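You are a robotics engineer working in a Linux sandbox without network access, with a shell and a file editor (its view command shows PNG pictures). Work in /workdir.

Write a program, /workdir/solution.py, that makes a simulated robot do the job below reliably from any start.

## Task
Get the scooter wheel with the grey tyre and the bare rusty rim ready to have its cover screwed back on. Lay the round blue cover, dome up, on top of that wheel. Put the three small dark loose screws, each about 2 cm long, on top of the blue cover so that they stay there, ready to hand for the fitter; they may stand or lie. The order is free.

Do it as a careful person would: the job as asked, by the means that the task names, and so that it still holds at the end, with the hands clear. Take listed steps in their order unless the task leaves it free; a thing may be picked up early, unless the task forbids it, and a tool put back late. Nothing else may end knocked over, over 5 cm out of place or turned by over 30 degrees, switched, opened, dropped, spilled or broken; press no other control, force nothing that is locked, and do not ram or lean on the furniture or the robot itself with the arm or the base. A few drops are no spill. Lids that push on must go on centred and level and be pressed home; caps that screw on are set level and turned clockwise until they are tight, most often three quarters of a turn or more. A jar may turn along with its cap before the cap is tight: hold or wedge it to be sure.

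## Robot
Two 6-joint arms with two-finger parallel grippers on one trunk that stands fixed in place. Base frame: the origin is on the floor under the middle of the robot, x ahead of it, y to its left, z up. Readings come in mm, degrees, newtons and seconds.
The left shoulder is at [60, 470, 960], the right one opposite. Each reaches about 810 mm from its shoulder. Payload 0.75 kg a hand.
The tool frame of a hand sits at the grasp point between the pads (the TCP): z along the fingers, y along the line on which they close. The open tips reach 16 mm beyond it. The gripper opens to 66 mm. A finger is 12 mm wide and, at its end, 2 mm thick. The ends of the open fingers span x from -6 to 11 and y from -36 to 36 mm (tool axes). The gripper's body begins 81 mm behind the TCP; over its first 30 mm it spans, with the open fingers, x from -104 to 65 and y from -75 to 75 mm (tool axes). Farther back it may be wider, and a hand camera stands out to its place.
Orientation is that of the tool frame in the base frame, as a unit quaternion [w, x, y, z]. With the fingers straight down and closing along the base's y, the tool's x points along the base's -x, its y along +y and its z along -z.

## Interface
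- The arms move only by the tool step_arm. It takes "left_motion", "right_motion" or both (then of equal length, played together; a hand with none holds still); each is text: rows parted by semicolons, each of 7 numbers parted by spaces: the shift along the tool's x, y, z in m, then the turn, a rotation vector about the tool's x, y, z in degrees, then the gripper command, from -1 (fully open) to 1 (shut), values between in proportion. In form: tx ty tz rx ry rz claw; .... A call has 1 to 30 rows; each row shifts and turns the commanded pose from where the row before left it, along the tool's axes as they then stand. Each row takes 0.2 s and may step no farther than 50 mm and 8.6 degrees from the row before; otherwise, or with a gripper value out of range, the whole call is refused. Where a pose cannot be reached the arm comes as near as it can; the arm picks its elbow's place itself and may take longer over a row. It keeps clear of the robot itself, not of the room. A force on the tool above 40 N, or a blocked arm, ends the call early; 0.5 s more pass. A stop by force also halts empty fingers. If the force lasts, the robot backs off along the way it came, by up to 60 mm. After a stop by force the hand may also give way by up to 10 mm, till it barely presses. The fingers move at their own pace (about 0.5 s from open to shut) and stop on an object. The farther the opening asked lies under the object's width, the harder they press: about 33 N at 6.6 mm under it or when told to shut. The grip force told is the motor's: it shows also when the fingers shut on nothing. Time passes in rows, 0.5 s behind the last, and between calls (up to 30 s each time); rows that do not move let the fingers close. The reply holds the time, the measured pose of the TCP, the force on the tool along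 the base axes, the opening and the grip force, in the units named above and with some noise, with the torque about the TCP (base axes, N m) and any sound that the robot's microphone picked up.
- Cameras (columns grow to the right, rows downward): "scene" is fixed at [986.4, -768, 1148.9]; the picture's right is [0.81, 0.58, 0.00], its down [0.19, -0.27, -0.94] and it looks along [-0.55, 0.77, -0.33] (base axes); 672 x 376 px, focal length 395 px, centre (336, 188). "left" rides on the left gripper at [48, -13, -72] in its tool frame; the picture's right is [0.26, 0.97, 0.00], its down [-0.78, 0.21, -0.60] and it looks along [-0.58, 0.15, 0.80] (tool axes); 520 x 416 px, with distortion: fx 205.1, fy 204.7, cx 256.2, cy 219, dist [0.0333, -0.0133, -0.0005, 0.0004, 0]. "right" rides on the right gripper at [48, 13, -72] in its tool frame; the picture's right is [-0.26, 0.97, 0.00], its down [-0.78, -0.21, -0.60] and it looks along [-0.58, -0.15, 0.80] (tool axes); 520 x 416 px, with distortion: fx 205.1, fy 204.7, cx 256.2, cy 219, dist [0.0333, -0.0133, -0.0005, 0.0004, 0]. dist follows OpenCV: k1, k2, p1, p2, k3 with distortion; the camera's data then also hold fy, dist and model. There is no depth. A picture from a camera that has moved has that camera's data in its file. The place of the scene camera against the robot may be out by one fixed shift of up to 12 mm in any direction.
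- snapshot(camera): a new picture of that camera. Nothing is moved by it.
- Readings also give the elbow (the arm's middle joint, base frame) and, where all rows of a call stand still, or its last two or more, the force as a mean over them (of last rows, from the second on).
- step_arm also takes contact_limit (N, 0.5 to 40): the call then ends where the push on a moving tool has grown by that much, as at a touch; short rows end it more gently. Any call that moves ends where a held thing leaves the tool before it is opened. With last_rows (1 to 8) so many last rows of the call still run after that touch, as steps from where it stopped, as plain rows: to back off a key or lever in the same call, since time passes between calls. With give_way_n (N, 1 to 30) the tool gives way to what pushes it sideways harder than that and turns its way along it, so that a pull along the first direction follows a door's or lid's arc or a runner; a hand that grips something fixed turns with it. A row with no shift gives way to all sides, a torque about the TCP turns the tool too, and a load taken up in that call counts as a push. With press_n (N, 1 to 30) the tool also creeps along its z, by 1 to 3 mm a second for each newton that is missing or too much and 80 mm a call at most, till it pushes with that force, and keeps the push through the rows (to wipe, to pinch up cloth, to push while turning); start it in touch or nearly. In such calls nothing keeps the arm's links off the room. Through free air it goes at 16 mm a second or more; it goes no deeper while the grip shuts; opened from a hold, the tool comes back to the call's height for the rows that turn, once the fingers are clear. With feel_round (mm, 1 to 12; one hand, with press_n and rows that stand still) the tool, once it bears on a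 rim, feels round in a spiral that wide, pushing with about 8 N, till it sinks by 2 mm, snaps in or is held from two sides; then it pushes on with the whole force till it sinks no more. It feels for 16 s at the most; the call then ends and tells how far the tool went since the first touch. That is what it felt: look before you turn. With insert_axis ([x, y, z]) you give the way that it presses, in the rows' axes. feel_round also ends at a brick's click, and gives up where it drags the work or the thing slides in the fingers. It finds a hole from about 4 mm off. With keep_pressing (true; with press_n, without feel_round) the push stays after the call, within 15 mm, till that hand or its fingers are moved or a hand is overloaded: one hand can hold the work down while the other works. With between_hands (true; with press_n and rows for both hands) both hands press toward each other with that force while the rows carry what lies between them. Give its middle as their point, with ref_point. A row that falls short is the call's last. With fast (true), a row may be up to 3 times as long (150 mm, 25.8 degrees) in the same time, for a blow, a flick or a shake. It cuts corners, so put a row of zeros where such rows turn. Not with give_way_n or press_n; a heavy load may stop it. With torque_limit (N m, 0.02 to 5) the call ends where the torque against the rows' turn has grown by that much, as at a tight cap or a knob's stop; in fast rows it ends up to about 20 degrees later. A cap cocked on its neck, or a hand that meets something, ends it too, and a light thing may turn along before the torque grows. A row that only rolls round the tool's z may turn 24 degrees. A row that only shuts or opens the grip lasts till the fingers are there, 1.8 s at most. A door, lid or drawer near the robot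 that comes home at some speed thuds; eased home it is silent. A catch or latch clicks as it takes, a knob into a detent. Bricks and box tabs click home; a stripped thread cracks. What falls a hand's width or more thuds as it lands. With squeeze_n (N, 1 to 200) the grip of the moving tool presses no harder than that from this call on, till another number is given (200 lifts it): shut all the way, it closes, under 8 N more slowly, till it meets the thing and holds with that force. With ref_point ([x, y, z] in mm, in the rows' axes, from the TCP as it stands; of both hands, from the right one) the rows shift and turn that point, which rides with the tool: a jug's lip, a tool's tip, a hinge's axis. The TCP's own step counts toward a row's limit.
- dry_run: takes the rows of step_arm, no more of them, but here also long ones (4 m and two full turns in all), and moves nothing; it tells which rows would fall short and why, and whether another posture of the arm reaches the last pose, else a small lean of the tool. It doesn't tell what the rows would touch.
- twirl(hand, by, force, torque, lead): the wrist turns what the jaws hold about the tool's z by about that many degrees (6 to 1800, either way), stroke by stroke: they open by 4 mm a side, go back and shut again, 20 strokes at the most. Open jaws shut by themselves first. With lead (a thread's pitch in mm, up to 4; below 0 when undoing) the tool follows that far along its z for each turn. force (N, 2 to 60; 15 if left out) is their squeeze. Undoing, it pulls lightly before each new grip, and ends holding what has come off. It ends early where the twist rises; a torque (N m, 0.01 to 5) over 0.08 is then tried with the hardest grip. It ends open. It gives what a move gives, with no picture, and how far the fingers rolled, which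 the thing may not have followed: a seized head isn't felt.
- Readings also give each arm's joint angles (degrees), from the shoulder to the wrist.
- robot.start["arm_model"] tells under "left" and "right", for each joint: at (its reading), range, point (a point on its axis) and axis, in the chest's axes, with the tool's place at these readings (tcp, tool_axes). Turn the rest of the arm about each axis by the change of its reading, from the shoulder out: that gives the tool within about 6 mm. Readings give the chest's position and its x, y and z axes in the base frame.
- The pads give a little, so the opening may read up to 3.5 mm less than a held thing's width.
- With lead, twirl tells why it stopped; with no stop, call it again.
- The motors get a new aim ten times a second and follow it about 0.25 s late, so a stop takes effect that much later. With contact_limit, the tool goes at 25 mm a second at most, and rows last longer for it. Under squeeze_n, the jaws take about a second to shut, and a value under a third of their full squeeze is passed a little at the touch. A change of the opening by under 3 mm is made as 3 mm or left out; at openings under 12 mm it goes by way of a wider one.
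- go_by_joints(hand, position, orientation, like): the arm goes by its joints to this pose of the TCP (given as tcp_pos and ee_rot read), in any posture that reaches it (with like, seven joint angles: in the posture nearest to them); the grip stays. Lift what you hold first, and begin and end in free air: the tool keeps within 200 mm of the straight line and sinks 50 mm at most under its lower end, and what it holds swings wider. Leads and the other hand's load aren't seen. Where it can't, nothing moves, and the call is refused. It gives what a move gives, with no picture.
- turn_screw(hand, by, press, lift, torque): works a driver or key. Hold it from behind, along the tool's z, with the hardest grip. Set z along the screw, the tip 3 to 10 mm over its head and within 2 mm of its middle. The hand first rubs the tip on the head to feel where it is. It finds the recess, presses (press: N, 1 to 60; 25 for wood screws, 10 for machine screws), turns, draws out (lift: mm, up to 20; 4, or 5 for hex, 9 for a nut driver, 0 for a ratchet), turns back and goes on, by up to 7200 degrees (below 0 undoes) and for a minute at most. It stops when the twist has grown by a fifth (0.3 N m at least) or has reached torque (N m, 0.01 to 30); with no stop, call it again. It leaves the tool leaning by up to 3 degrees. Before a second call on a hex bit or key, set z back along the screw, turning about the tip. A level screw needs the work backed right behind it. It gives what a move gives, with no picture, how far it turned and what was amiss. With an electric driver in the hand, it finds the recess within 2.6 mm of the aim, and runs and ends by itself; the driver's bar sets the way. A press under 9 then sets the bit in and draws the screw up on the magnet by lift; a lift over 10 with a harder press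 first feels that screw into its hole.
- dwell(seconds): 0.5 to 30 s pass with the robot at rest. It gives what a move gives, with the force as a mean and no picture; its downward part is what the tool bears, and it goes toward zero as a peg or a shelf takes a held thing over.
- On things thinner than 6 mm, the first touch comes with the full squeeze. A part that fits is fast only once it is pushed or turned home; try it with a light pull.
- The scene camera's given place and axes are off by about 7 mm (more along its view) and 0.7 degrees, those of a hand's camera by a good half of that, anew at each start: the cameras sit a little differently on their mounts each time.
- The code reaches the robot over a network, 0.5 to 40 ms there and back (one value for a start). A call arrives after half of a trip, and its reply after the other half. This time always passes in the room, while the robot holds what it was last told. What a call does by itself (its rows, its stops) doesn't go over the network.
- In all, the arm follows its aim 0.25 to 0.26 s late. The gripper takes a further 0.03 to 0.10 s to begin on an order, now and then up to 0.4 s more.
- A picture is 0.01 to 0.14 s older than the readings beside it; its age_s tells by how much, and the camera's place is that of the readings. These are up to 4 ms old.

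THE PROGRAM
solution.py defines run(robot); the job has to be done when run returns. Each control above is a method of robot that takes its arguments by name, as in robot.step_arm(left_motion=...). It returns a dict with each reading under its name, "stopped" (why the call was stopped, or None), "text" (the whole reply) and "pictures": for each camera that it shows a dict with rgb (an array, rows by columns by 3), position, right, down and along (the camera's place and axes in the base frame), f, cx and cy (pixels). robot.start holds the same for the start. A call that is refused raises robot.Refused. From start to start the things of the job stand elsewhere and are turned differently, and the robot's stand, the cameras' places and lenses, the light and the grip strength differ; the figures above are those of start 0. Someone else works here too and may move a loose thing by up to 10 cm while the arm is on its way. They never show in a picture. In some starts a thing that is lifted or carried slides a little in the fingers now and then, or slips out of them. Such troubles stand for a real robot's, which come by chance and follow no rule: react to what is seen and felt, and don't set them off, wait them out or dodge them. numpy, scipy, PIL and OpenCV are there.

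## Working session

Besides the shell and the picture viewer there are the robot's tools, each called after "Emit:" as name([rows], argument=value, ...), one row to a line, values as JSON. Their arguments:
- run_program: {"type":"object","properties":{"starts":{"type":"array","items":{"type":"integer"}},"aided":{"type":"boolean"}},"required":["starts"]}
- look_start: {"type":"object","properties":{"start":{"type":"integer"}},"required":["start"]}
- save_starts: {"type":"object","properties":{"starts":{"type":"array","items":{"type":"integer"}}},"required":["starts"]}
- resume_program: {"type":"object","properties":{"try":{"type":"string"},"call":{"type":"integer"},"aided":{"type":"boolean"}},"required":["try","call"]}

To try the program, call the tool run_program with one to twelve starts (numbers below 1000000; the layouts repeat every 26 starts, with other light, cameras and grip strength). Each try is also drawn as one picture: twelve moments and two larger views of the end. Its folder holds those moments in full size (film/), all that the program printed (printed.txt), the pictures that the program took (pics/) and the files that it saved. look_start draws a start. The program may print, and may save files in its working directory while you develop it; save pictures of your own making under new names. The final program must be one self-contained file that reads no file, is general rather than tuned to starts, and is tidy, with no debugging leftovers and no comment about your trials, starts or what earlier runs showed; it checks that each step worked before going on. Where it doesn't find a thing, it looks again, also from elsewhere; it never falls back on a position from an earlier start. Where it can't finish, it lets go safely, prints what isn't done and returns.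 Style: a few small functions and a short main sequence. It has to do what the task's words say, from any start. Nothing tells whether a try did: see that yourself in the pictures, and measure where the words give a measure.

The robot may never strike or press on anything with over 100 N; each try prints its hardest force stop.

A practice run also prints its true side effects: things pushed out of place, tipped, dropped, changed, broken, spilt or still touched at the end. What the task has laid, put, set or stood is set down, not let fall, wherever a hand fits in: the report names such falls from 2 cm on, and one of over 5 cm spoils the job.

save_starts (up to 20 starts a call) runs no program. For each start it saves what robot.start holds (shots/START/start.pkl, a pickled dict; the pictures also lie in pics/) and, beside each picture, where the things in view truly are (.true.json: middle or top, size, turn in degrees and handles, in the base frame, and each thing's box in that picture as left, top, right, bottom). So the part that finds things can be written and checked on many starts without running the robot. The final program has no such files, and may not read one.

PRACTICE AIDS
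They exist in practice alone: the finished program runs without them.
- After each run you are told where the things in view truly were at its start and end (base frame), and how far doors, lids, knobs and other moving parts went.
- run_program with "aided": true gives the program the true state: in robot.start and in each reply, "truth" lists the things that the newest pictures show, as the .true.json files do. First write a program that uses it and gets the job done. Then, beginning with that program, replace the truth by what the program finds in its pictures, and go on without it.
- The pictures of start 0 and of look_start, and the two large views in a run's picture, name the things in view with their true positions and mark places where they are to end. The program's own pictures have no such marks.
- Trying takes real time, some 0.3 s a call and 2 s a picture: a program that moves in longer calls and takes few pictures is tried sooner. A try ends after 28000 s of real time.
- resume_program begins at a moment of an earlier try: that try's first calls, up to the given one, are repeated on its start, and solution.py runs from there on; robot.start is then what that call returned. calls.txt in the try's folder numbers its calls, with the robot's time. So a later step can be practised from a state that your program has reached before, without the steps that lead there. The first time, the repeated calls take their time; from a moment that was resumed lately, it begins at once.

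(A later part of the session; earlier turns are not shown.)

```bash
cd /workdir; cat dev/spy.py; cat dev/load.py; cat dev/view.py; cat dev/t7.py; cat dev/ba.py; nproc; free -g
```

```text
# ---- practice-only recorder
import pickle
LOG=[]
class Spy:
    def __init__(s,robot): s._r=robot; s.start=robot.start; s.Refused=robot.Refused; s.last=robot.start; LOG.append(dict(tag='start',r=robot.start))
    def __getattr__(s,name):
        def call(**kw):
            r=getattr(s._r,name)(**kw)
            if name=='snapshot': LOG.append(dict(tag='snap',hand=kw['camera'],r=s.last,pic=r['pictures'][kw['camera']],truth=r.get('truth')))
            elif name!='dry_run':
                s.last=r; LOG.append(dict(tag=name,kw=kw,r=r))
                odd=[l for l in r['text'].split('\n') if any(w in l for w in ('reach','sound','stop','slip','left the','heard'))]
                if odd or r['stopped']: print('   !!',len(LOG)-1,r['time'],r['stopped'],odd)
            return r
        return call
def things(r,name): return [np.array(x['centre']) for x in r['truth'] if x['name']==name]
def tell(r,*names): print('   truth',[(x['name'],x['centre'],x['tilt'],x['yaw']) for x in r.get('truth') or [] if x['name'] in names])
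_run=globals().get('run')
def run(robot):
    np.set_printoptions(precision=1,suppress=True,linewidth=200)
    try: (globals().get('experiment') or _run)(Spy(robot))
    finally: pickle.dump(LOG,open('log.pkl','wb'))
import glob,pickle,json,sys,time
exec(''.join(open(f).read() for f in sorted(glob.glob('/workdir/src/[a-y]*.py'))))
np.set_printoptions(precision=1,suppress=True,linewidth=200,sign=' ')
def snaps(run):
    L=pickle.load(open(f'/workdir/runs/{run}/log.pkl','rb')); return L,[e for e in L if e['tag']=='snap']
def grid_of(ims,cols):
    h=max(i.shape[0] for i in ims); w=max(i.shape[1] for i in ims)
    ims=[cv2.copyMakeBorder(i,0,h-i.shape[0],0,w-i.shape[1],0) for i in ims]
    while len(ims)%cols: ims.append(np.zeros_like(ims[0]))
    return np.vstack([np.hstack(ims[i:i+cols]) for i in range(0,len(ims),cols)])
def save(ims,cols,name='z'): cv2.imwrite(f'/workdir/dev/{name}.png',np.clip(np.nan_to_num(grid_of(ims,cols)),0,255).astype(np.uint8)[:,:,::-1])
def dots(im,uv,col=(255,0,0),sc=1):
    for u,v in np.atleast_2d(uv): cv2.circle(im,(int(round((u+.5)*sc-.5)),int(round((v+.5)*sc-.5))),1,col,-1)
import sys,pickle,cv2,numpy as np
def proj(pic,P):
    A=np.array([pic['right'],pic['down'],pic['along']]); v=(np.atleast_2d(P)-pic['position'])@A.T
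    K=np.array([[pic['f'],0,pic['cx']],[0,pic.get('fy',pic['f']),pic['cy']],[0,0,1]])
    return cv2.projectPoints(v,np.zeros(3),np.zeros(3),K,np.array(pic.get('dist',np.zeros(5)),float))[0][:,0],v[:,2]
def circle(c,r,z,n=90):
    a=np.linspace(0,2*np.pi,n); return np.c_[c[0]+r*np.cos(a),c[1]+r*np.sin(a),np.full(n,z)]
def grid(ims,cols):
    h=max(i.shape[0] for i in ims); w=max(i.shape[1] for i in ims)
    ims=[cv2.copyMakeBorder(i,0,h-i.shape[0],0,w-i.shape[1],0) for i in ims]
    while len(ims)%cols: ims.append(np.zeros_like(ims[0]))
    return np.vstack([np.hstack(ims[i:i+cols]) for i in range(0,len(ims),cols)])
if __name__=='__main__':
    L=pickle.load(open(f'runs/{sys.argv[1]}/log.pkl','rb')); S=[e for e in L if e['tag']=='snap']
    idx=eval(sys.argv[2]); cols=int(sys.argv[3]); sc=float(sys.argv[4]) if len(sys.argv)>4 else 1
    ims=[]
    for i in idx:
        e=S[i]; im=cv2.resize(e['pic']['rgb'],None,fx=sc,fy=sc,interpolation=cv2.INTER_CUBIC if sc>1 else cv2.INTER_AREA)
        for t in (e.get('truth') or []) if len(sys.argv)<6 else []:
            c=np.array(t['centre'])
            P={'cover screw':[c+[0,0,8]],'wheel cover':circle(c,133.5,c[2]-10),'scooter wheel':circle(c,128,805)}.get(t['name'])
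            if P is None: continue
            uv,z=proj(e['pic'],np.array(P))
            for (u,v),zz in zip(uv,z):
                if zz>10 and abs(u)<2000 and abs(v)<2000: cv2.circle(im,(int(u*sc),int(v*sc)),1,(255,0,0),-1)
        cv2.putText(im,str(i),(5,20),0,.7,(255,255,0),2); ims.append(im)
    cv2.imwrite('dev/z.png',grid(ims,cols)[:,:,::-1])
exec(open('/workdir/dev/load.py').read())
from scipy.optimize import minimize
def edges(sh,gap=65.9):
    w1,w2,ux,uy,lx,th=sh; P=[];N=[]
    for s in (-1,1):
        a=np.array([w1,s*gap/2,16]); b=np.array([-w2,s*gap/2,16]); a2=a+[0,s*th,0]
        for p,q in ((a2+18*np.array([ux,s*uy,-1]),a2),(a,b),(b,b+18*np.array([-lx,0,-1]))):
            t=np.linspace(.12,.88,10)[:,None]; P.append(p+t*(q-p)); N.append(np.tile(-s*(q-p),(10,1)))
    return np.vstack(P),np.vstack(N)
def score(v,g,p,R,sh,t,d=1.2):
    P,N=edges(sh); P=p+(P-np.array(t)[...,None,:])@R.T; uv=v.project(P); al=unit(v.project(P+.01*N@R.T)-uv); out=al[...,::-1]*[1,-1]
    f=lambda x: map_coordinates(g,np.moveaxis(x[...,::-1],-1,0),order=1)
    return np.tanh(1.0*(f(uv+d*out)-f(uv-d*out))).mean(-1)
from scipy.ndimage import map_coordinates
D=[]
for s in range(40):
    st=pickle.load(open(f'shots/{s}/start.pkl','rb'))
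    for h in ('right','left'):
        v=View(st['pictures'][h]); p=np.array(st[h+'_tcp_pos']); R=Rotation.from_quat(np.roll(st[h+'_ee_rot'],-1)).as_matrix()
        D.append([v,cv2.GaussianBlur(np.sqrt(v.rgb.mean(2))/4,(0,0),1),p,R])
sh=np.array([5,5,.25,.5,.25,1.])
G=np.stack(np.meshgrid(*[np.arange(-10,10.1,1.25)]*3),-1).reshape(-1,3)
T=[G[score(*d,sh,G,3).argmax()] for d in D]
for it in range(4):
    T=[minimize(lambda t:-score(*d,sh,t),t,method='Nelder-Mead',options=dict(initial_simplex=t+np.vstack([np.zeros(3),np.eye(3)]),xatol=.03)).x for d,t in zip(D,T)]
    sc=np.array([score(*d,sh,t) for d,t in zip(D,T)]); ok=sc>np.median(sc)*.7
    sh=minimize(lambda x:-np.mean([score(*d,x,t) for d,t,o in list(zip(D,T,ok))[::2] if o]),sh,method='Powell',options=dict(maxfev=250)).x
    print(sh.round(3).tolist(),np.median(sc),ok.sum(),np.mean(np.array(T)[ok],0),np.std(np.array(T)[ok],0),np.abs(np.array(T)[ok]).max(0))
print(np.sort(sc).round(2).tolist())
ims=[]
for i in list(np.argsort(sc)[:4])+[0,1,2,3]:
    v,g,p,R=D[i]; im=cv2.resize((255*(v.rgb/255)**.6).astype(np.uint8),None,fx=3,fy=3,interpolation=cv2.INTER_CUBIC)
    dots(im,v.project(p+(edges(sh)[0]-T[i])@R.T),sc=3); ims.append(im[135*3:245*3,130*3:390*3])
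save(ims,2)
import sys; sys.path.insert(0,'dev')
from view import *
from kin import *
from scipy.optimize import least_squares
from scipy.sparse import lil_matrix
np.set_printoptions(precision=1,suppress=True,linewidth=200,sign=' ')
def Kd(pic): return np.array([[pic['f'],0,pic['cx']],[0,pic.get('fy',pic['f']),pic['cy']],[0,0,1]]),np.array(pic.get('dist',np.zeros(5)),float)
def axes(pic): return Rot.from_matrix(np.array([pic['right'],pic['down'],pic['along']]).T).as_matrix()
def undist(pic,uv): return cv2.undistortPoints(np.array(uv,float).reshape(-1,1,2),*Kd(pic))[:,0]
def ortho(pic,z,x0,y0,nx,ny,res):
    X,Y=np.meshgrid(x0+res*np.arange(nx),y0+res*np.arange(ny)); P=np.c_[X.ravel(),Y.ravel(),np.full(X.size,z)]
    v=(P-pic['position'])@axes(pic); n=v[:,:2]/np.maximum(v[:,2:],1); r2=np.minimum((n**2).sum(1,keepdims=True),3); d=pic.get('dist',[0,0])
    n=n*(1+d[0]*r2+d[1]*r2*r2); uv=(n*[pic['f'],pic.get('fy',pic['f'])]+[pic['cx'],pic['cy']]).astype(np.float32).reshape(ny,nx,2)
    return cv2.remap(pic['rgb'],uv,None,cv2.INTER_CUBIC),uv
def ringk(res,r=5.3):
    n=int(10/res); X,Y=np.meshgrid(*[np.arange(-n,n+1)*res]*2); d=np.hypot(X,Y)
    a=np.exp(-((d-r)/1.0)**2/2); b=np.exp(-((d-r)/2.5)**2/2); return b/b.sum()-a/a.sum()
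def main(run,hand,idx):
    L=pickle.load(open(f'runs/{run}/log.pkl','rb')); S=[e for e in L if e['tag']=='snap']; S=[S[i] for i in idx]
    scr=[np.array(t['centre']) for t in L[0]['r']['truth'] if t['name']=='cover screw']
    sift=cv2.SIFT_create(contrastThreshold=0.008); F=[]
    dark=np.median([e['pic']['rgb'].max(2) for e in S],0)<45
    mask=(~cv2.dilate(dark.astype(np.uint8),np.ones((13,13))).astype(bool)).astype(np.uint8)
    for e in S:
        g=cv2.cvtColor(e['pic']['rgb'],cv2.COLOR_RGB2GRAY); k,d=sift.detectAndCompute(g,mask)
        F.append((undist(e['pic'],[p.pt for p in k]),d))
    C=[e['pic']['position'] for e in S]; A=[axes(e['pic']) for e in S]
    M=[]
    for i in range(len(S)):
        for j in range(i):
            m=[a for a,b in cv2.BFMatcher().knnMatch(F[i][1],F[j][1],k=2) if a.distance<.75*b.distance]
            if len(m)<15: continue
            a=F[i][0][[x.queryIdx for x in m]]; b=F[j][0][[x.trainIdx for x in m]]
            E,ok=cv2.findEssentialMat(a,b,np.eye(3),cv2.RANSAC,.999,1/205); ok=ok.ravel()>0
            if ok.sum()>=15: M.append((i,j,np.c_[a[ok],np.ones(ok.sum())],np.c_[b[ok],np.ones(ok.sum())]))
    anc=[]
    for i,e in enumerate(S):
        for s in scr:
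            h=s+[0,0,7]; v=h-C[i]
            if hand=='left' or -v[2]/np.linalg.norm(v)<.62 or np.linalg.norm(v)>320: continue
            o,uv=ortho(e['pic'],h[2],h[0]-30,h[1]-30,121,121,.5); g=np.log(o.mean(2)+5)
            if o.mean(2).min()<15: continue
            r=cv2.filter2D(g,-1,ringk(.5)); r[:20]=r[-20:]=r[:,:20]=r[:,-20:]=0; y,x=np.unravel_index(r.argmax(),r.shape)
            if r.max()>.05: anc.append((i,h,undist(e['pic'],[uv[y,x]])[0]))
    print(run,hand,len(M),'pairs',sum(len(m[2]) for m in M),'anchors',len(anc))
    def res(x):
        x=x.reshape(-1,6); Cs=[c+d[:3] for c,d in zip(C,x)]; As=[rotv(d[3:])@a for a,d in zip(A,x)]; out=[]
        for i,j,a,b in M:
            a=a@As[i].T;b=b@As[j].T; t=Cs[i]-Cs[j]; n1=np.cross(t,a); n2=np.cross(t,b)
            out.append(205*(n1*b).sum(1)/np.sqrt((n1**2).sum(1)+(n2**2).sum(1))/.4)
        for i,h,n in anc:
            v=(h-Cs[i])@As[i]; out.append(205*(v[:2]/v[2]-n)/.3)
        out.append((x[:,:3]/8).ravel()); out.append((x[:,3:]/5).ravel())
        return np.concatenate(out)
    x=np.zeros(6*len(S))
    for fs in (10,1): r=least_squares(res,x,loss='soft_l1' if fs>1 else 'cauchy',f_scale=fs,max_nfev=25); x=r.x
    print('median res',np.median(np.abs(r.fun))*.4)
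    pickle.dump(dict(zip(idx,x.reshape(-1,6))),open(f"dev/ba_{run}_{hand}.pkl","wb"))
    for i,(e,d) in enumerate(zip(S,x.reshape(-1,6))):
        R=R_of(e['r'][hand+'_ee_rot']); p=np.array(e['r'][hand+'_tcp_pos']); Q=rotv(d[3:])
        print(idx[i],sum(len(m[2]) for m in M if i in m[:2]),sum(a[0]==i for a in anc),'cam',d[:3],'tcp',d[:3]+(Q-np.eye(3))@(p-C[i]),'rot base',d[3:],'tool',R.T@d[3:],'q',np.array(e['r'][hand+'_joint angles'])[J].round())
if __name__=='__main__':
    for run in sys.argv[1:]: main(run,"right",list(range(17))+[20])
2
               total        used        free      shared  buff/cache   available
Mem:               3           0           3           0           0           3
Swap:              0           0           0
```

View /workdir/start0/pics/000_scene.png

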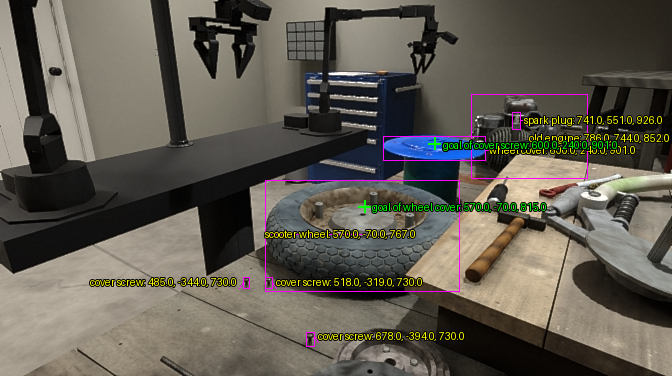

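```bash
cd /workdir; cat dev/e2.py; cat dev/e1.py; cat dev/t8.py; cat runs/005_start7/printed.txt | head -50; python3 dev/view.py 005_start7 "range(6)" 3 1 n; ls runs/005_start7/pics
```

```text
def experiment(robot):
    A=Arm(robot,'right'); B=Arm(robot,'left')
    W=things(robot.start,'scooter wheel')[0]; C=things(robot.start,'wheel cover')[0]
    rng=np.random.default_rng(0)
    A.move(np.array([420,-400,950.]),attitude(20,10))
    for base,R in [((500,-400,800),attitude(40,30)),((650,-380,800),attitude(10,30)),((W[0]-30,W[1]-30,880),attitude(45,35))]:
        A.move(np.array([*base[:2],900.]),R)
        for k in range(7):
            p=np.array(base)+rng.uniform(-1,1,3)*[12,12,3,3,3,20,3][k]; s=''
            for i in range(7):
                A.move(p,R,pace=10); e=A.pose()[0]-p; s+=str(e)
                if np.linalg.norm(e)<0.7: break
            print(s,turn_vector(A.pose()[1]@R.T))
        print(A.lag.round(2).tolist())
        A.move(np.array([*base[:2],900.]),R)
    A.move(np.array([400,-380,1000.]),attitude(20,10))
    B.move(C+[-90,40,170],attitude(-22,5)); robot.snapshot(camera='left')
    d=heading(-47); R=attitude(-47,90,-90)
    B.move(C-d*190+[0,0,170])
    B.jump(C-d*190+[0,0,130],R,[0,20,130,-50,-60,90]); print(B.joints()); robot.snapshot(camera='left')
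    for dz in (70,35,10,-3):
        B.settle(C-d*175+[0,0,dz],R); print(B.joints(),B.pose()[0]-C); robot.snapshot(camera='left')
    robot.snapshot(camera='scene')
def main(robot):
    print(robot.start['truth'])
    A=Arm(robot,'right'); B=Arm(robot,'left')
    W=things(robot.start,'scooter wheel')[0]; C=things(robot.start,'wheel cover')[0]; S=things(robot.start,'cover screw')
    A.jump([400,-330,1020],ori(20,0))
    print(robot.dry_run(right_motion='0 0 0.01 0 0 0 -1'))
    print(robot.dry_run(right_motion='0 0 -0.5 0 0 0 -1'))
    A.move(A.p,rest=2); A.snap()
    def at(p,lean,yaw=None,roll=0):
        A.move(p,ori(azim(p,'right') if yaw is None else yaw,lean,roll),rest=2); A.snap()
    y=W[1]-330
    for p,l in [((400,y,920),0),((480,y,920),0),((560,y,920),5),((620,y,900),20),((520,y,880),20),((420,y,880),20),((380,y,850),35),((480,y,850),35),((580,y,850),35),((580,y,800),35),((480,y-30,800),35),((400,y-30,800),35),((400,y-30,800),10),((480,y-30,800),10),((480,y,950),10)]:
        at(p,l)
    for d,l in [((-100,-150,200),10),((-120,-120,160),25),((-60,-60,130),35),((-30,-30,100),38),((-120,-150,200),20)]:
        at(W+d,l)
    A.move([330,-380,1020],ori(20,0))
    B.jump([380,500,1050],ori(0,0))
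    def bt(p,lean,yaw=None,roll=0):
        B.move(p,ori(azim(p,'left') if yaw is None else yaw,lean,roll),rest=2); B.snap()
    for d,l in [((-130,60,170),0),((-70,30,150),10),((-140,-100,150),0),((-170,-200,120),10),((-130,-200,70),25),((-170,-100,150),10),((-160,130,130),20)]:
        bt(C+d,l)
    d=np.array([np.cos(np.radians(-50)),np.sin(np.radians(-50)),0])
    bt(C-d*200+[0,0,100],50,-50,45)
    bt(C-d*180+[0,0,60],70,-50,90)
    bt(C-d*175+[0,0,20],85,-50,90)
    bt(C-d*175+[0,0,-5],90,-50,90)
    B.snap('scene')
exec(open('/workdir/dev/load.py').read())
class Fake: pass
for run in ('004_start0','004_start3','004_start5'):
    L,S=snaps(run); f=Fake(); f.start=L[0]['r']; A=Arm(f,'right'); D=pickle.load(open(f'dev/ba_{run}_right.pkl','rb'))
    obs=[]
    for i,d in D.items():
        A.reply=S[i]['r']; v=View(S[i]['pic']); q=A.joints(); p,R,_=A.forward(q); obs.append((q,(v.origin-p)@R,R,v.origin+d[:3],turn(d[3:])@R))
    def res(x,use,reg=1):
        x=x*use; o=[]
        for q,c,R,C,RT in obs:
            p,R2,Jm=A.forward(q+x[:6]); sag=Jm[2]*[0,x[12],x[13],0,x[14],0]/10; p,R2,_=A.forward(q+x[:6]+sag); R2=R2@turn(x[9:12])
            o+= [p+R2@(c+x[6:9])-C, 3*turn_vector(R2@RT.T)]
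        return np.concatenate(o+[x*.1*reg])
    for name,use in (('tool',[0]*6+[1]*6+[0]*3),('wrist',[0,0,0,1,1,1,1,1,1,0,0,0,0,0,0]),('joints',[1]*9+[0]*6),('j+mount',[1]*12+[0]*3),('all',[1]*15)):
        r=least_squares(res,np.zeros(15),args=(np.array(use),)); e=r.fun[:-15].reshape(-1,6)
        print(run,name,r.x,'rms',np.sqrt((e[:,:3]**2).mean(0)),(np.sqrt((e[:,3:]**2).mean(0))/3).round(2).tolist())
[ 0.  -1.4 -1.4][ 0.   0.5 -1.1][ 0.1  0.  -0.6] [ 0.7  0.4 -1. ]
[ 0.  -0.4  0.6][-1.  -0.3 -0.1][ 1.3  0.5 -0.3][-0.1  0.2 -0.2] [0.1 0.  0.2]
[-0.   0.1 -0.5] [ 0.1  0.1 -0.1]
[-0.   0.   0.7] [-0.1 -0.2  0.3]
[ 0.8 -0.1 -0.3][-0.4 -0.9  0.1][-1.3  1.5 -0.7][0.8 0.2 0.2][1.1 0.3 0.9][-1.5 -0.7 -0.8][ 1.8 -0.5  1.5] [-0.2 -0.3 -0.4]
[ 0.1 -1.   0.9][0.4 0.3 0.9][-0.5  0.5 -0.5][ 1.  -0.   0.2][0.5 0.3 0.5][-1.1  1.9 -0.2][ 0.4 -0.4 -0.4] [ 0.2  0.1 -0.6]
[-0.5  0.1  0.6][ 0.7 -0.6 -0.2][-0.3 -1.5 -0.9][-0.8 -0.8  0. ][-0.6 -0.  -0.3] [-0.5 -0.3  1.1]
[[-0.14, 0.31, 0.12, 0.08, -0.4, -0.27], [0.07, 2.2, 0.83, -0.72, -0.28, 0.22]]
[-0.3  0.   0.3] [-0.2  0.4 -0.1]
[-0.4 -1.3  0.1][1.3 0.2 0.9][-2.1 -0.3 -3. ][-1.5 -0.8 -0.9][ 1.7 -0.   1.1][0.6 0.4 0.1][-0.8  0.2 -0. ] [0.1 0.1 0.1]
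[-0.8 -0.5  0.4][ 1.3 -0.3  0.2][2.1 0.6 1.1][-0.1  0.2 -1.1][-1.1 -0.  -1.8][-0.4 -0.6 -0.9][ 0.9 -0.1  0.7] [ 0.  -0.2  0.1]
[-0.  -0.   0.2] [0.  0.1 0.1]
[-0.1 -0.4 -0.4] [-0.2  0.1  0.2]
[-1.1 -0.2 -1.6][-0.6  0.  -0.4][2.6 0.  2.5][0.1 0.7 0.9][1.3 0.1 1.7][-0.1 -0.4 -0.5] [-0.1  0.3 -0. ]
[-1.3  0.5 -0.9][-0.4 -0.1 -0.7][-0.1 -0.6  0.3] [0.  0.1 0.1]
[[-0.26, 0.6, -0.05, -0.15, 0.24, 0.36], [0.11, 2.82, 0.39, -0.17, 0.29, -0.24]]
[ 2.  -1.6  1.2][-0.8  0.7 -0.4][-1.2  1.1 -0.6][-0.9  1.1 -0.3][-0.1 -1.5 -0.5][ 1.2 -1.8  0.3][ 0.8 -0.2  0.1] [-0.1 -0.5  0.3]
[-1.2  1.9 -0.4][ 0.3 -0.4 -0.6][-0.3  0.2  0.3] [-0.2  0.   0.2]
[ 1.2 -0.5 -0. ][-0.7  0.3 -0.3][-1.6  1.3  0.2][-0.2  1.1 -0.4][1.3 0.8 0.9][ 0.9 -0.5  0.1][-0.5 -0.3 -0.5] [-0.1  0.1 -0. ]
[-1.  -0.4 -0.2][2.6 0.7 1.5][ 1.5 -1.5  0.2][-0.5 -0.6  0. ][-1.7  1.4  0. ][-1.2 -0.4 -2.5][ 0.1 -1.2 -1.7] [-0.4  0.1 -0.1]
[0.8 0.8 1.9][ 0.3 -0.1  0.5] [-0.1 -0.5  0.3]
[-0.8  0.1 -0.3][ 0.3 -0.5  0. ] [-0.1  0.  -0. ]
[-0.   0.   0.9][0.5 1.4 1.6][0.3 1.5 1.4][-1.1 -0.5 -1.2][ 0.7 -1.   0.2][1.1 0.6 2.8][-0.8 -0.4 -0.2] [-0.2  0.2 -0. ]
[[-0.19, 0.62, -0.1, -0.4, 0.16, -0.03], [0.11, 3.03, 0.64, 0.18, 0.29, -0.31]]
[-34.4   1.9 135.3 -83.7 -84.  130.8]
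[-31.6  14.7 137.1 -79.9 -84.9 117.9] [-119.8  128.    70.2]
[-31.6  21.9 136.8 -79.5 -85.8 110.8] [-118.8  128.4   35. ]
[-31.6  27.5 136.1 -79.2 -87.1 106.1] [-119.4  127.7   10.4]
[-31.6  30.3 135.5 -79.1 -87.3 104. ] [-119.   128.    -2.4]
000_left.json
000_left.png
000_right.json
000_right.png
000_scene.json
000_scene.png
120_left.json
120_left.png
123_left.json
123_left.png
129_left.json
129_left.png
132_left.json
132_left.png
134_left.json
134_left.png
137_left.json
137_left.png
138_scene.json
138_scene.png
```

View /workdir/dev/z.png

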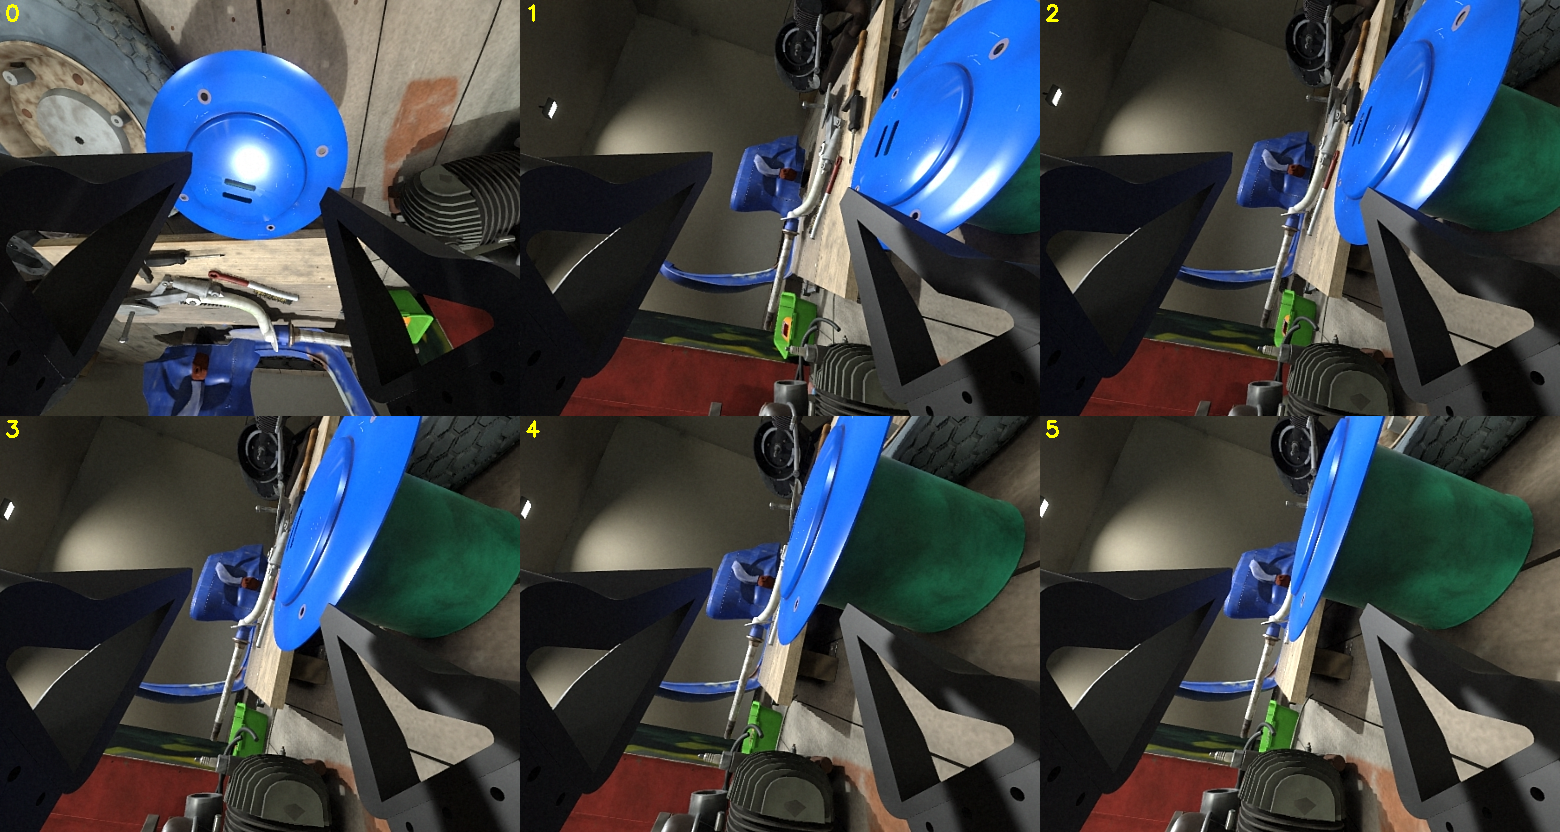

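```bash
cd /workdir; python3 - <<'E'
import pickle,json
L=pickle.load(open('runs/005_start7/log.pkl','rb'))
for t in L[0]['r']['truth']: print(t)
print(L[0]['r']['arm_model']['left'])
print([k for k in L[0]['r']])
print(L[5]['r']['text'])
E
tail -30 runs/005_start7/printed.txt
```

```text
{'name': 'wheel cover', 'centre': [550.0, 340.0, 901.0], 'size': [267.0, 267.0, 20.0], 'yaw': -90.0, 'tilt': 0, 'foot_top_z': [891.0, 911.0]}
{'name': 'scooter wheel', 'centre': [520.0, 30.0, 767.0], 'size': [434.0, 434.0, 94.0], 'yaw': -90.0, 'tilt': 0, 'foot_top_z': [720.0, 814.0]}
{'name': 'cover screw', 'centre': [516.0, -233.0, 730.0], 'size': [12.0, 12.0, 20.0], 'yaw': 141.0, 'tilt': 0, 'foot_top_z': [720.0, 740.0]}
{'name': 'cover screw', 'centre': [442.0, -210.0, 730.0], 'size': [12.0, 12.0, 20.0], 'yaw': -170.0, 'tilt': 0, 'foot_top_z': [720.0, 740.0]}
{'name': 'cover screw', 'centre': [592.0, -287.0, 730.0], 'size': [12.0, 12.0, 20.0], 'yaw': 142.0, 'tilt': 0, 'foot_top_z': [720.0, 740.0]}
{'name': 'spark plug', 'centre': [691.0, 651.0, 926.0], 'size': [24.0, 21.0, 64.0], 'yaw': -90.0, 'tilt': 0, 'foot_top_z': [894.0, 957.0]}
{'name': 'old engine', 'centre': [736.0, 844.0, 852.0], 'size': [566.0, 553.0, 263.0], 'yaw': -90.0, 'tilt': 0, 'foot_top_z': [720.0, 984.0]}
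{'at': [-42.5, 2.68, 0.0, 83.59, -0.03, 95.94, -42.5], 'range': [[-175.0, 175.0], [-104.0, 70.0], [0.0, 0.0], [2.0, 178.0], [-175.0, 175.0], [-105.0, 126.0], [-175.0, 175.0]], 'point': [[60.0, 470.0, -48.0], [60.0, 470.0, 0.0], [60.0, 470.0, 0.0], [114.2, 519.7, 296.9], [261.3, 654.5, 309.9], [334.9, 721.9, 316.4], [331.9, 719.2, 211.7]], 'axis': [[0.0, 0.0, -1.0], [-0.6756, 0.7373, 0.0], [0.0, 0.0, 0.0], [-0.6756, 0.7373, 0.0], [-0.7357, -0.6742, -0.0651], [-0.6756, 0.7372, 0.0005], [0.0288, 0.0256, 0.9993]], 'slides': [False, False, False, False, False, False, False], 'tcp': [329.2, 716.8, 116.8], 'tool_axes': [[-0.9996, -0.0006, 0.028], [-0.0013, 0.9997, -0.0256], [-0.028, -0.0256, -0.9993]]}
['stopped', 'text', 'time', 'left_tcp_pos', 'left_ee_rot', 'left_contact_force', 'left_moment', 'left_finger_gap', 'left_grip_force', 'left_joint angles', 'left_elbow', 'right_tcp_pos', 'right_ee_rot', 'right_contact_force', 'right_moment', 'right_finger_gap', 'right_grip_force', 'right_joint angles', 'right_elbow', 'chest position', 'chest axes', 'truth', 'pictures', 'arm_model']
time: 12.9
left_tcp_pos: [328.9, 717.0, 1076.7]
left_ee_rot: [-0.014, -0.001, 1.0, -0.013]
left_contact_force: [-0.1, 0.2, 0.4]
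left_moment: [0.0, 0.11, -0.02]
left_finger_gap: 66.0
left_grip_force: 0.1
left_joint angles: [-42.5, 2.7, 0.0, 83.6, 0.0, 95.9, -42.5]
left_elbow: [114.0, 519.9, 1257.2]
right_tcp_pos: [503.4, -405.5, 788.4]
right_ee_rot: [0.243, -0.321, 0.911, 0.093]
right_contact_force: [6.3, 0.9, -7.7]
right_moment: [-0.18, -0.18, -0.22]
right_finger_gap: 66.0
right_grip_force: 0.1
right_joint angles: [-0.1, 26.6, 0.0, 116.6, 56.8, 22.8, -89.5]
right_elbow: [247.9, -470.0, 1201.9]
right joints allow a turn about the tool's z of: [260.0, -80.0]
chest position: [-0.2, -0.1, 960.0]
chest axes: [[1.0, 0.0, 0.0], [0.0, 1.0, 0.0], [0.0, 0.0, 1.0]]
[ 0.  -1.4 -1.4][ 0.   0.5 -1.1][ 0.1  0.  -0.6] [ 0.7  0.4 -1. ]
[ 0.  -0.4  0.6][-1.  -0.3 -0.1][ 1.3  0.5 -0.3][-0.1  0.2 -0.2] [0.1 0.  0.2]
[-0.   0.1 -0.5] [ 0.1  0.1 -0.1]
[-0.   0.   0.7] [-0.1 -0.2  0.3]
[ 0.8 -0.1 -0.3][-0.4 -0.9  0.1][-1.3  1.5 -0.7][0.8 0.2 0.2][1.1 0.3 0.9][-1.5 -0.7 -0.8][ 1.8 -0.5  1.5] [-0.2 -0.3 -0.4]
[ 0.1 -1.   0.9][0.4 0.3 0.9][-0.5  0.5 -0.5][ 1.  -0.   0.2][0.5 0.3 0.5][-1.1  1.9 -0.2][ 0.4 -0.4 -0.4] [ 0.2  0.1 -0.6]
[-0.5  0.1  0.6][ 0.7 -0.6 -0.2][-0.3 -1.5 -0.9][-0.8 -0.8  0. ][-0.6 -0.  -0.3] [-0.5 -0.3  1.1]
[[-0.14, 0.31, 0.12, 0.08, -0.4, -0.27], [0.07, 2.2, 0.83, -0.72, -0.28, 0.22]]
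[-0.3  0.   0.3] [-0.2  0.4 -0.1]
[-0.4 -1.3  0.1][1.3 0.2 0.9][-2.1 -0.3 -3. ][-1.5 -0.8 -0.9][ 1.7 -0.   1.1][0.6 0.4 0.1][-0.8  0.2 -0. ] [0.1 0.1 0.1]
[-0.8 -0.5  0.4][ 1.3 -0.3  0.2][2.1 0.6 1.1][-0.1  0.2 -1.1][-1.1 -0.  -1.8][-0.4 -0.6 -0.9][ 0.9 -0.1  0.7] [ 0.  -0.2  0.1]
[-0.  -0.   0.2] [0.  0.1 0.1]
[-0.1 -0.4 -0.4] [-0.2  0.1  0.2]
[-1.1 -0.2 -1.6][-0.6  0.  -0.4][2.6 0.  2.5][0.1 0.7 0.9][1.3 0.1 1.7][-0.1 -0.4 -0.5] [-0.1  0.3 -0. ]
[-1.3  0.5 -0.9][-0.4 -0.1 -0.7][-0.1 -0.6  0.3] [0.  0.1 0.1]
[[-0.26, 0.6, -0.05, -0.15, 0.24, 0.36], [0.11, 2.82, 0.39, -0.17, 0.29, -0.24]]
[ 2.  -1.6  1.2][-0.8  0.7 -0.4][-1.2  1.1 -0.6][-0.9  1.1 -0.3][-0.1 -1.5 -0.5][ 1.2 -1.8  0.3][ 0.8 -0.2  0.1] [-0.1 -0.5  0.3]
[-1.2  1.9 -0.4][ 0.3 -0.4 -0.6][-0.3  0.2  0.3] [-0.2  0.   0.2]
[ 1.2 -0.5 -0. ][-0.7  0.3 -0.3][-1.6  1.3  0.2][-0.2  1.1 -0.4][1.3 0.8 0.9][ 0.9 -0.5  0.1][-0.5 -0.3 -0.5] [-0.1  0.1 -0. ]
[-1.  -0.4 -0.2][2.6 0.7 1.5][ 1.5 -1.5  0.2][-0.5 -0.6  0. ][-1.7  1.4  0. ][-1.2 -0.4 -2.5][ 0.1 -1.2 -1.7] [-0.4  0.1 -0.1]
[0.8 0.8 1.9][ 0.3 -0.1  0.5] [-0.1 -0.5  0.3]
[-0.8  0.1 -0.3][ 0.3 -0.5  0. ] [-0.1  0.  -0. ]
[-0.   0.   0.9][0.5 1.4 1.6][0.3 1.5 1.4][-1.1 -0.5 -1.2][ 0.7 -1.   0.2][1.1 0.6 2.8][-0.8 -0.4 -0.2] [-0.2  0.2 -0. ]
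[[-0.19, 0.62, -0.1, -0.4, 0.16, -0.03], [0.11, 3.03, 0.64, 0.18, 0.29, -0.31]]
[-34.4   1.9 135.3 -83.7 -84.  130.8]
[-31.6  14.7 137.1 -79.9 -84.9 117.9] [-119.8  128.    70.2]
[-31.6  21.9 136.8 -79.5 -85.8 110.8] [-118.8  128.4   35. ]
[-31.6  27.5 136.1 -79.2 -87.1 106.1] [-119.4  127.7   10.4]
[-31.6  30.3 135.5 -79.1 -87.3 104. ] [-119.   128.    -2.4]
```

```bash
cd /workdir; python3 dev/view.py 004_start3 "[16,17,18,19,20,24]" 3 1 n; python3 - <<'E'
import pickle,json
L=pickle.load(open('runs/005_start7/log.pkl','rb'))
p=L[0]['r']['pictures']['left']; print({k:v for k,v in p.items() if k!='rgb'})
S=[e for e in L if e['tag']=='snap']
p=S[2]['pic']; print({k:v for k,v in p.items() if k!='rgb'}); print(S[2]['r']['left_tcp_pos'],S[2]['r']['left_ee_rot'])
E
```

```text
{'position': array([ 282.4,  706. , 1151.1]), 'right': array([-0.2581,  0.9659, -0.0192]), 'down': array([0.7912, 0.2226, 0.5695]), 'along': array([ 0.5544,  0.1318, -0.8217]), 'f': 205.1, 'cx': 256.2, 'cy': 219.0, 'fy': 204.7, 'dist': array([ 0.0333, -0.0133, -0.0005,  0.0004,  0.    ]), 'model': 'radial', 'age_s': 0.025}
{'position': array([344.8, 488.4, 984. ]), 'right': array([-0.1879, -0.1807, -0.9654]), 'down': array([ 0.1604,  0.964 , -0.2117]), 'along': array([ 0.969 , -0.1946, -0.1522]), 'f': 205.1, 'cx': 256.2, 'cy': 219.0, 'fy': 204.7, 'dist': array([ 0.0333, -0.0133, -0.0005,  0.0004,  0.    ]), 'model': 'radial', 'age_s': 0.038}
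[430.2, 468.0, 971.2] [-0.258, 0.26, -0.656, 0.66]
```

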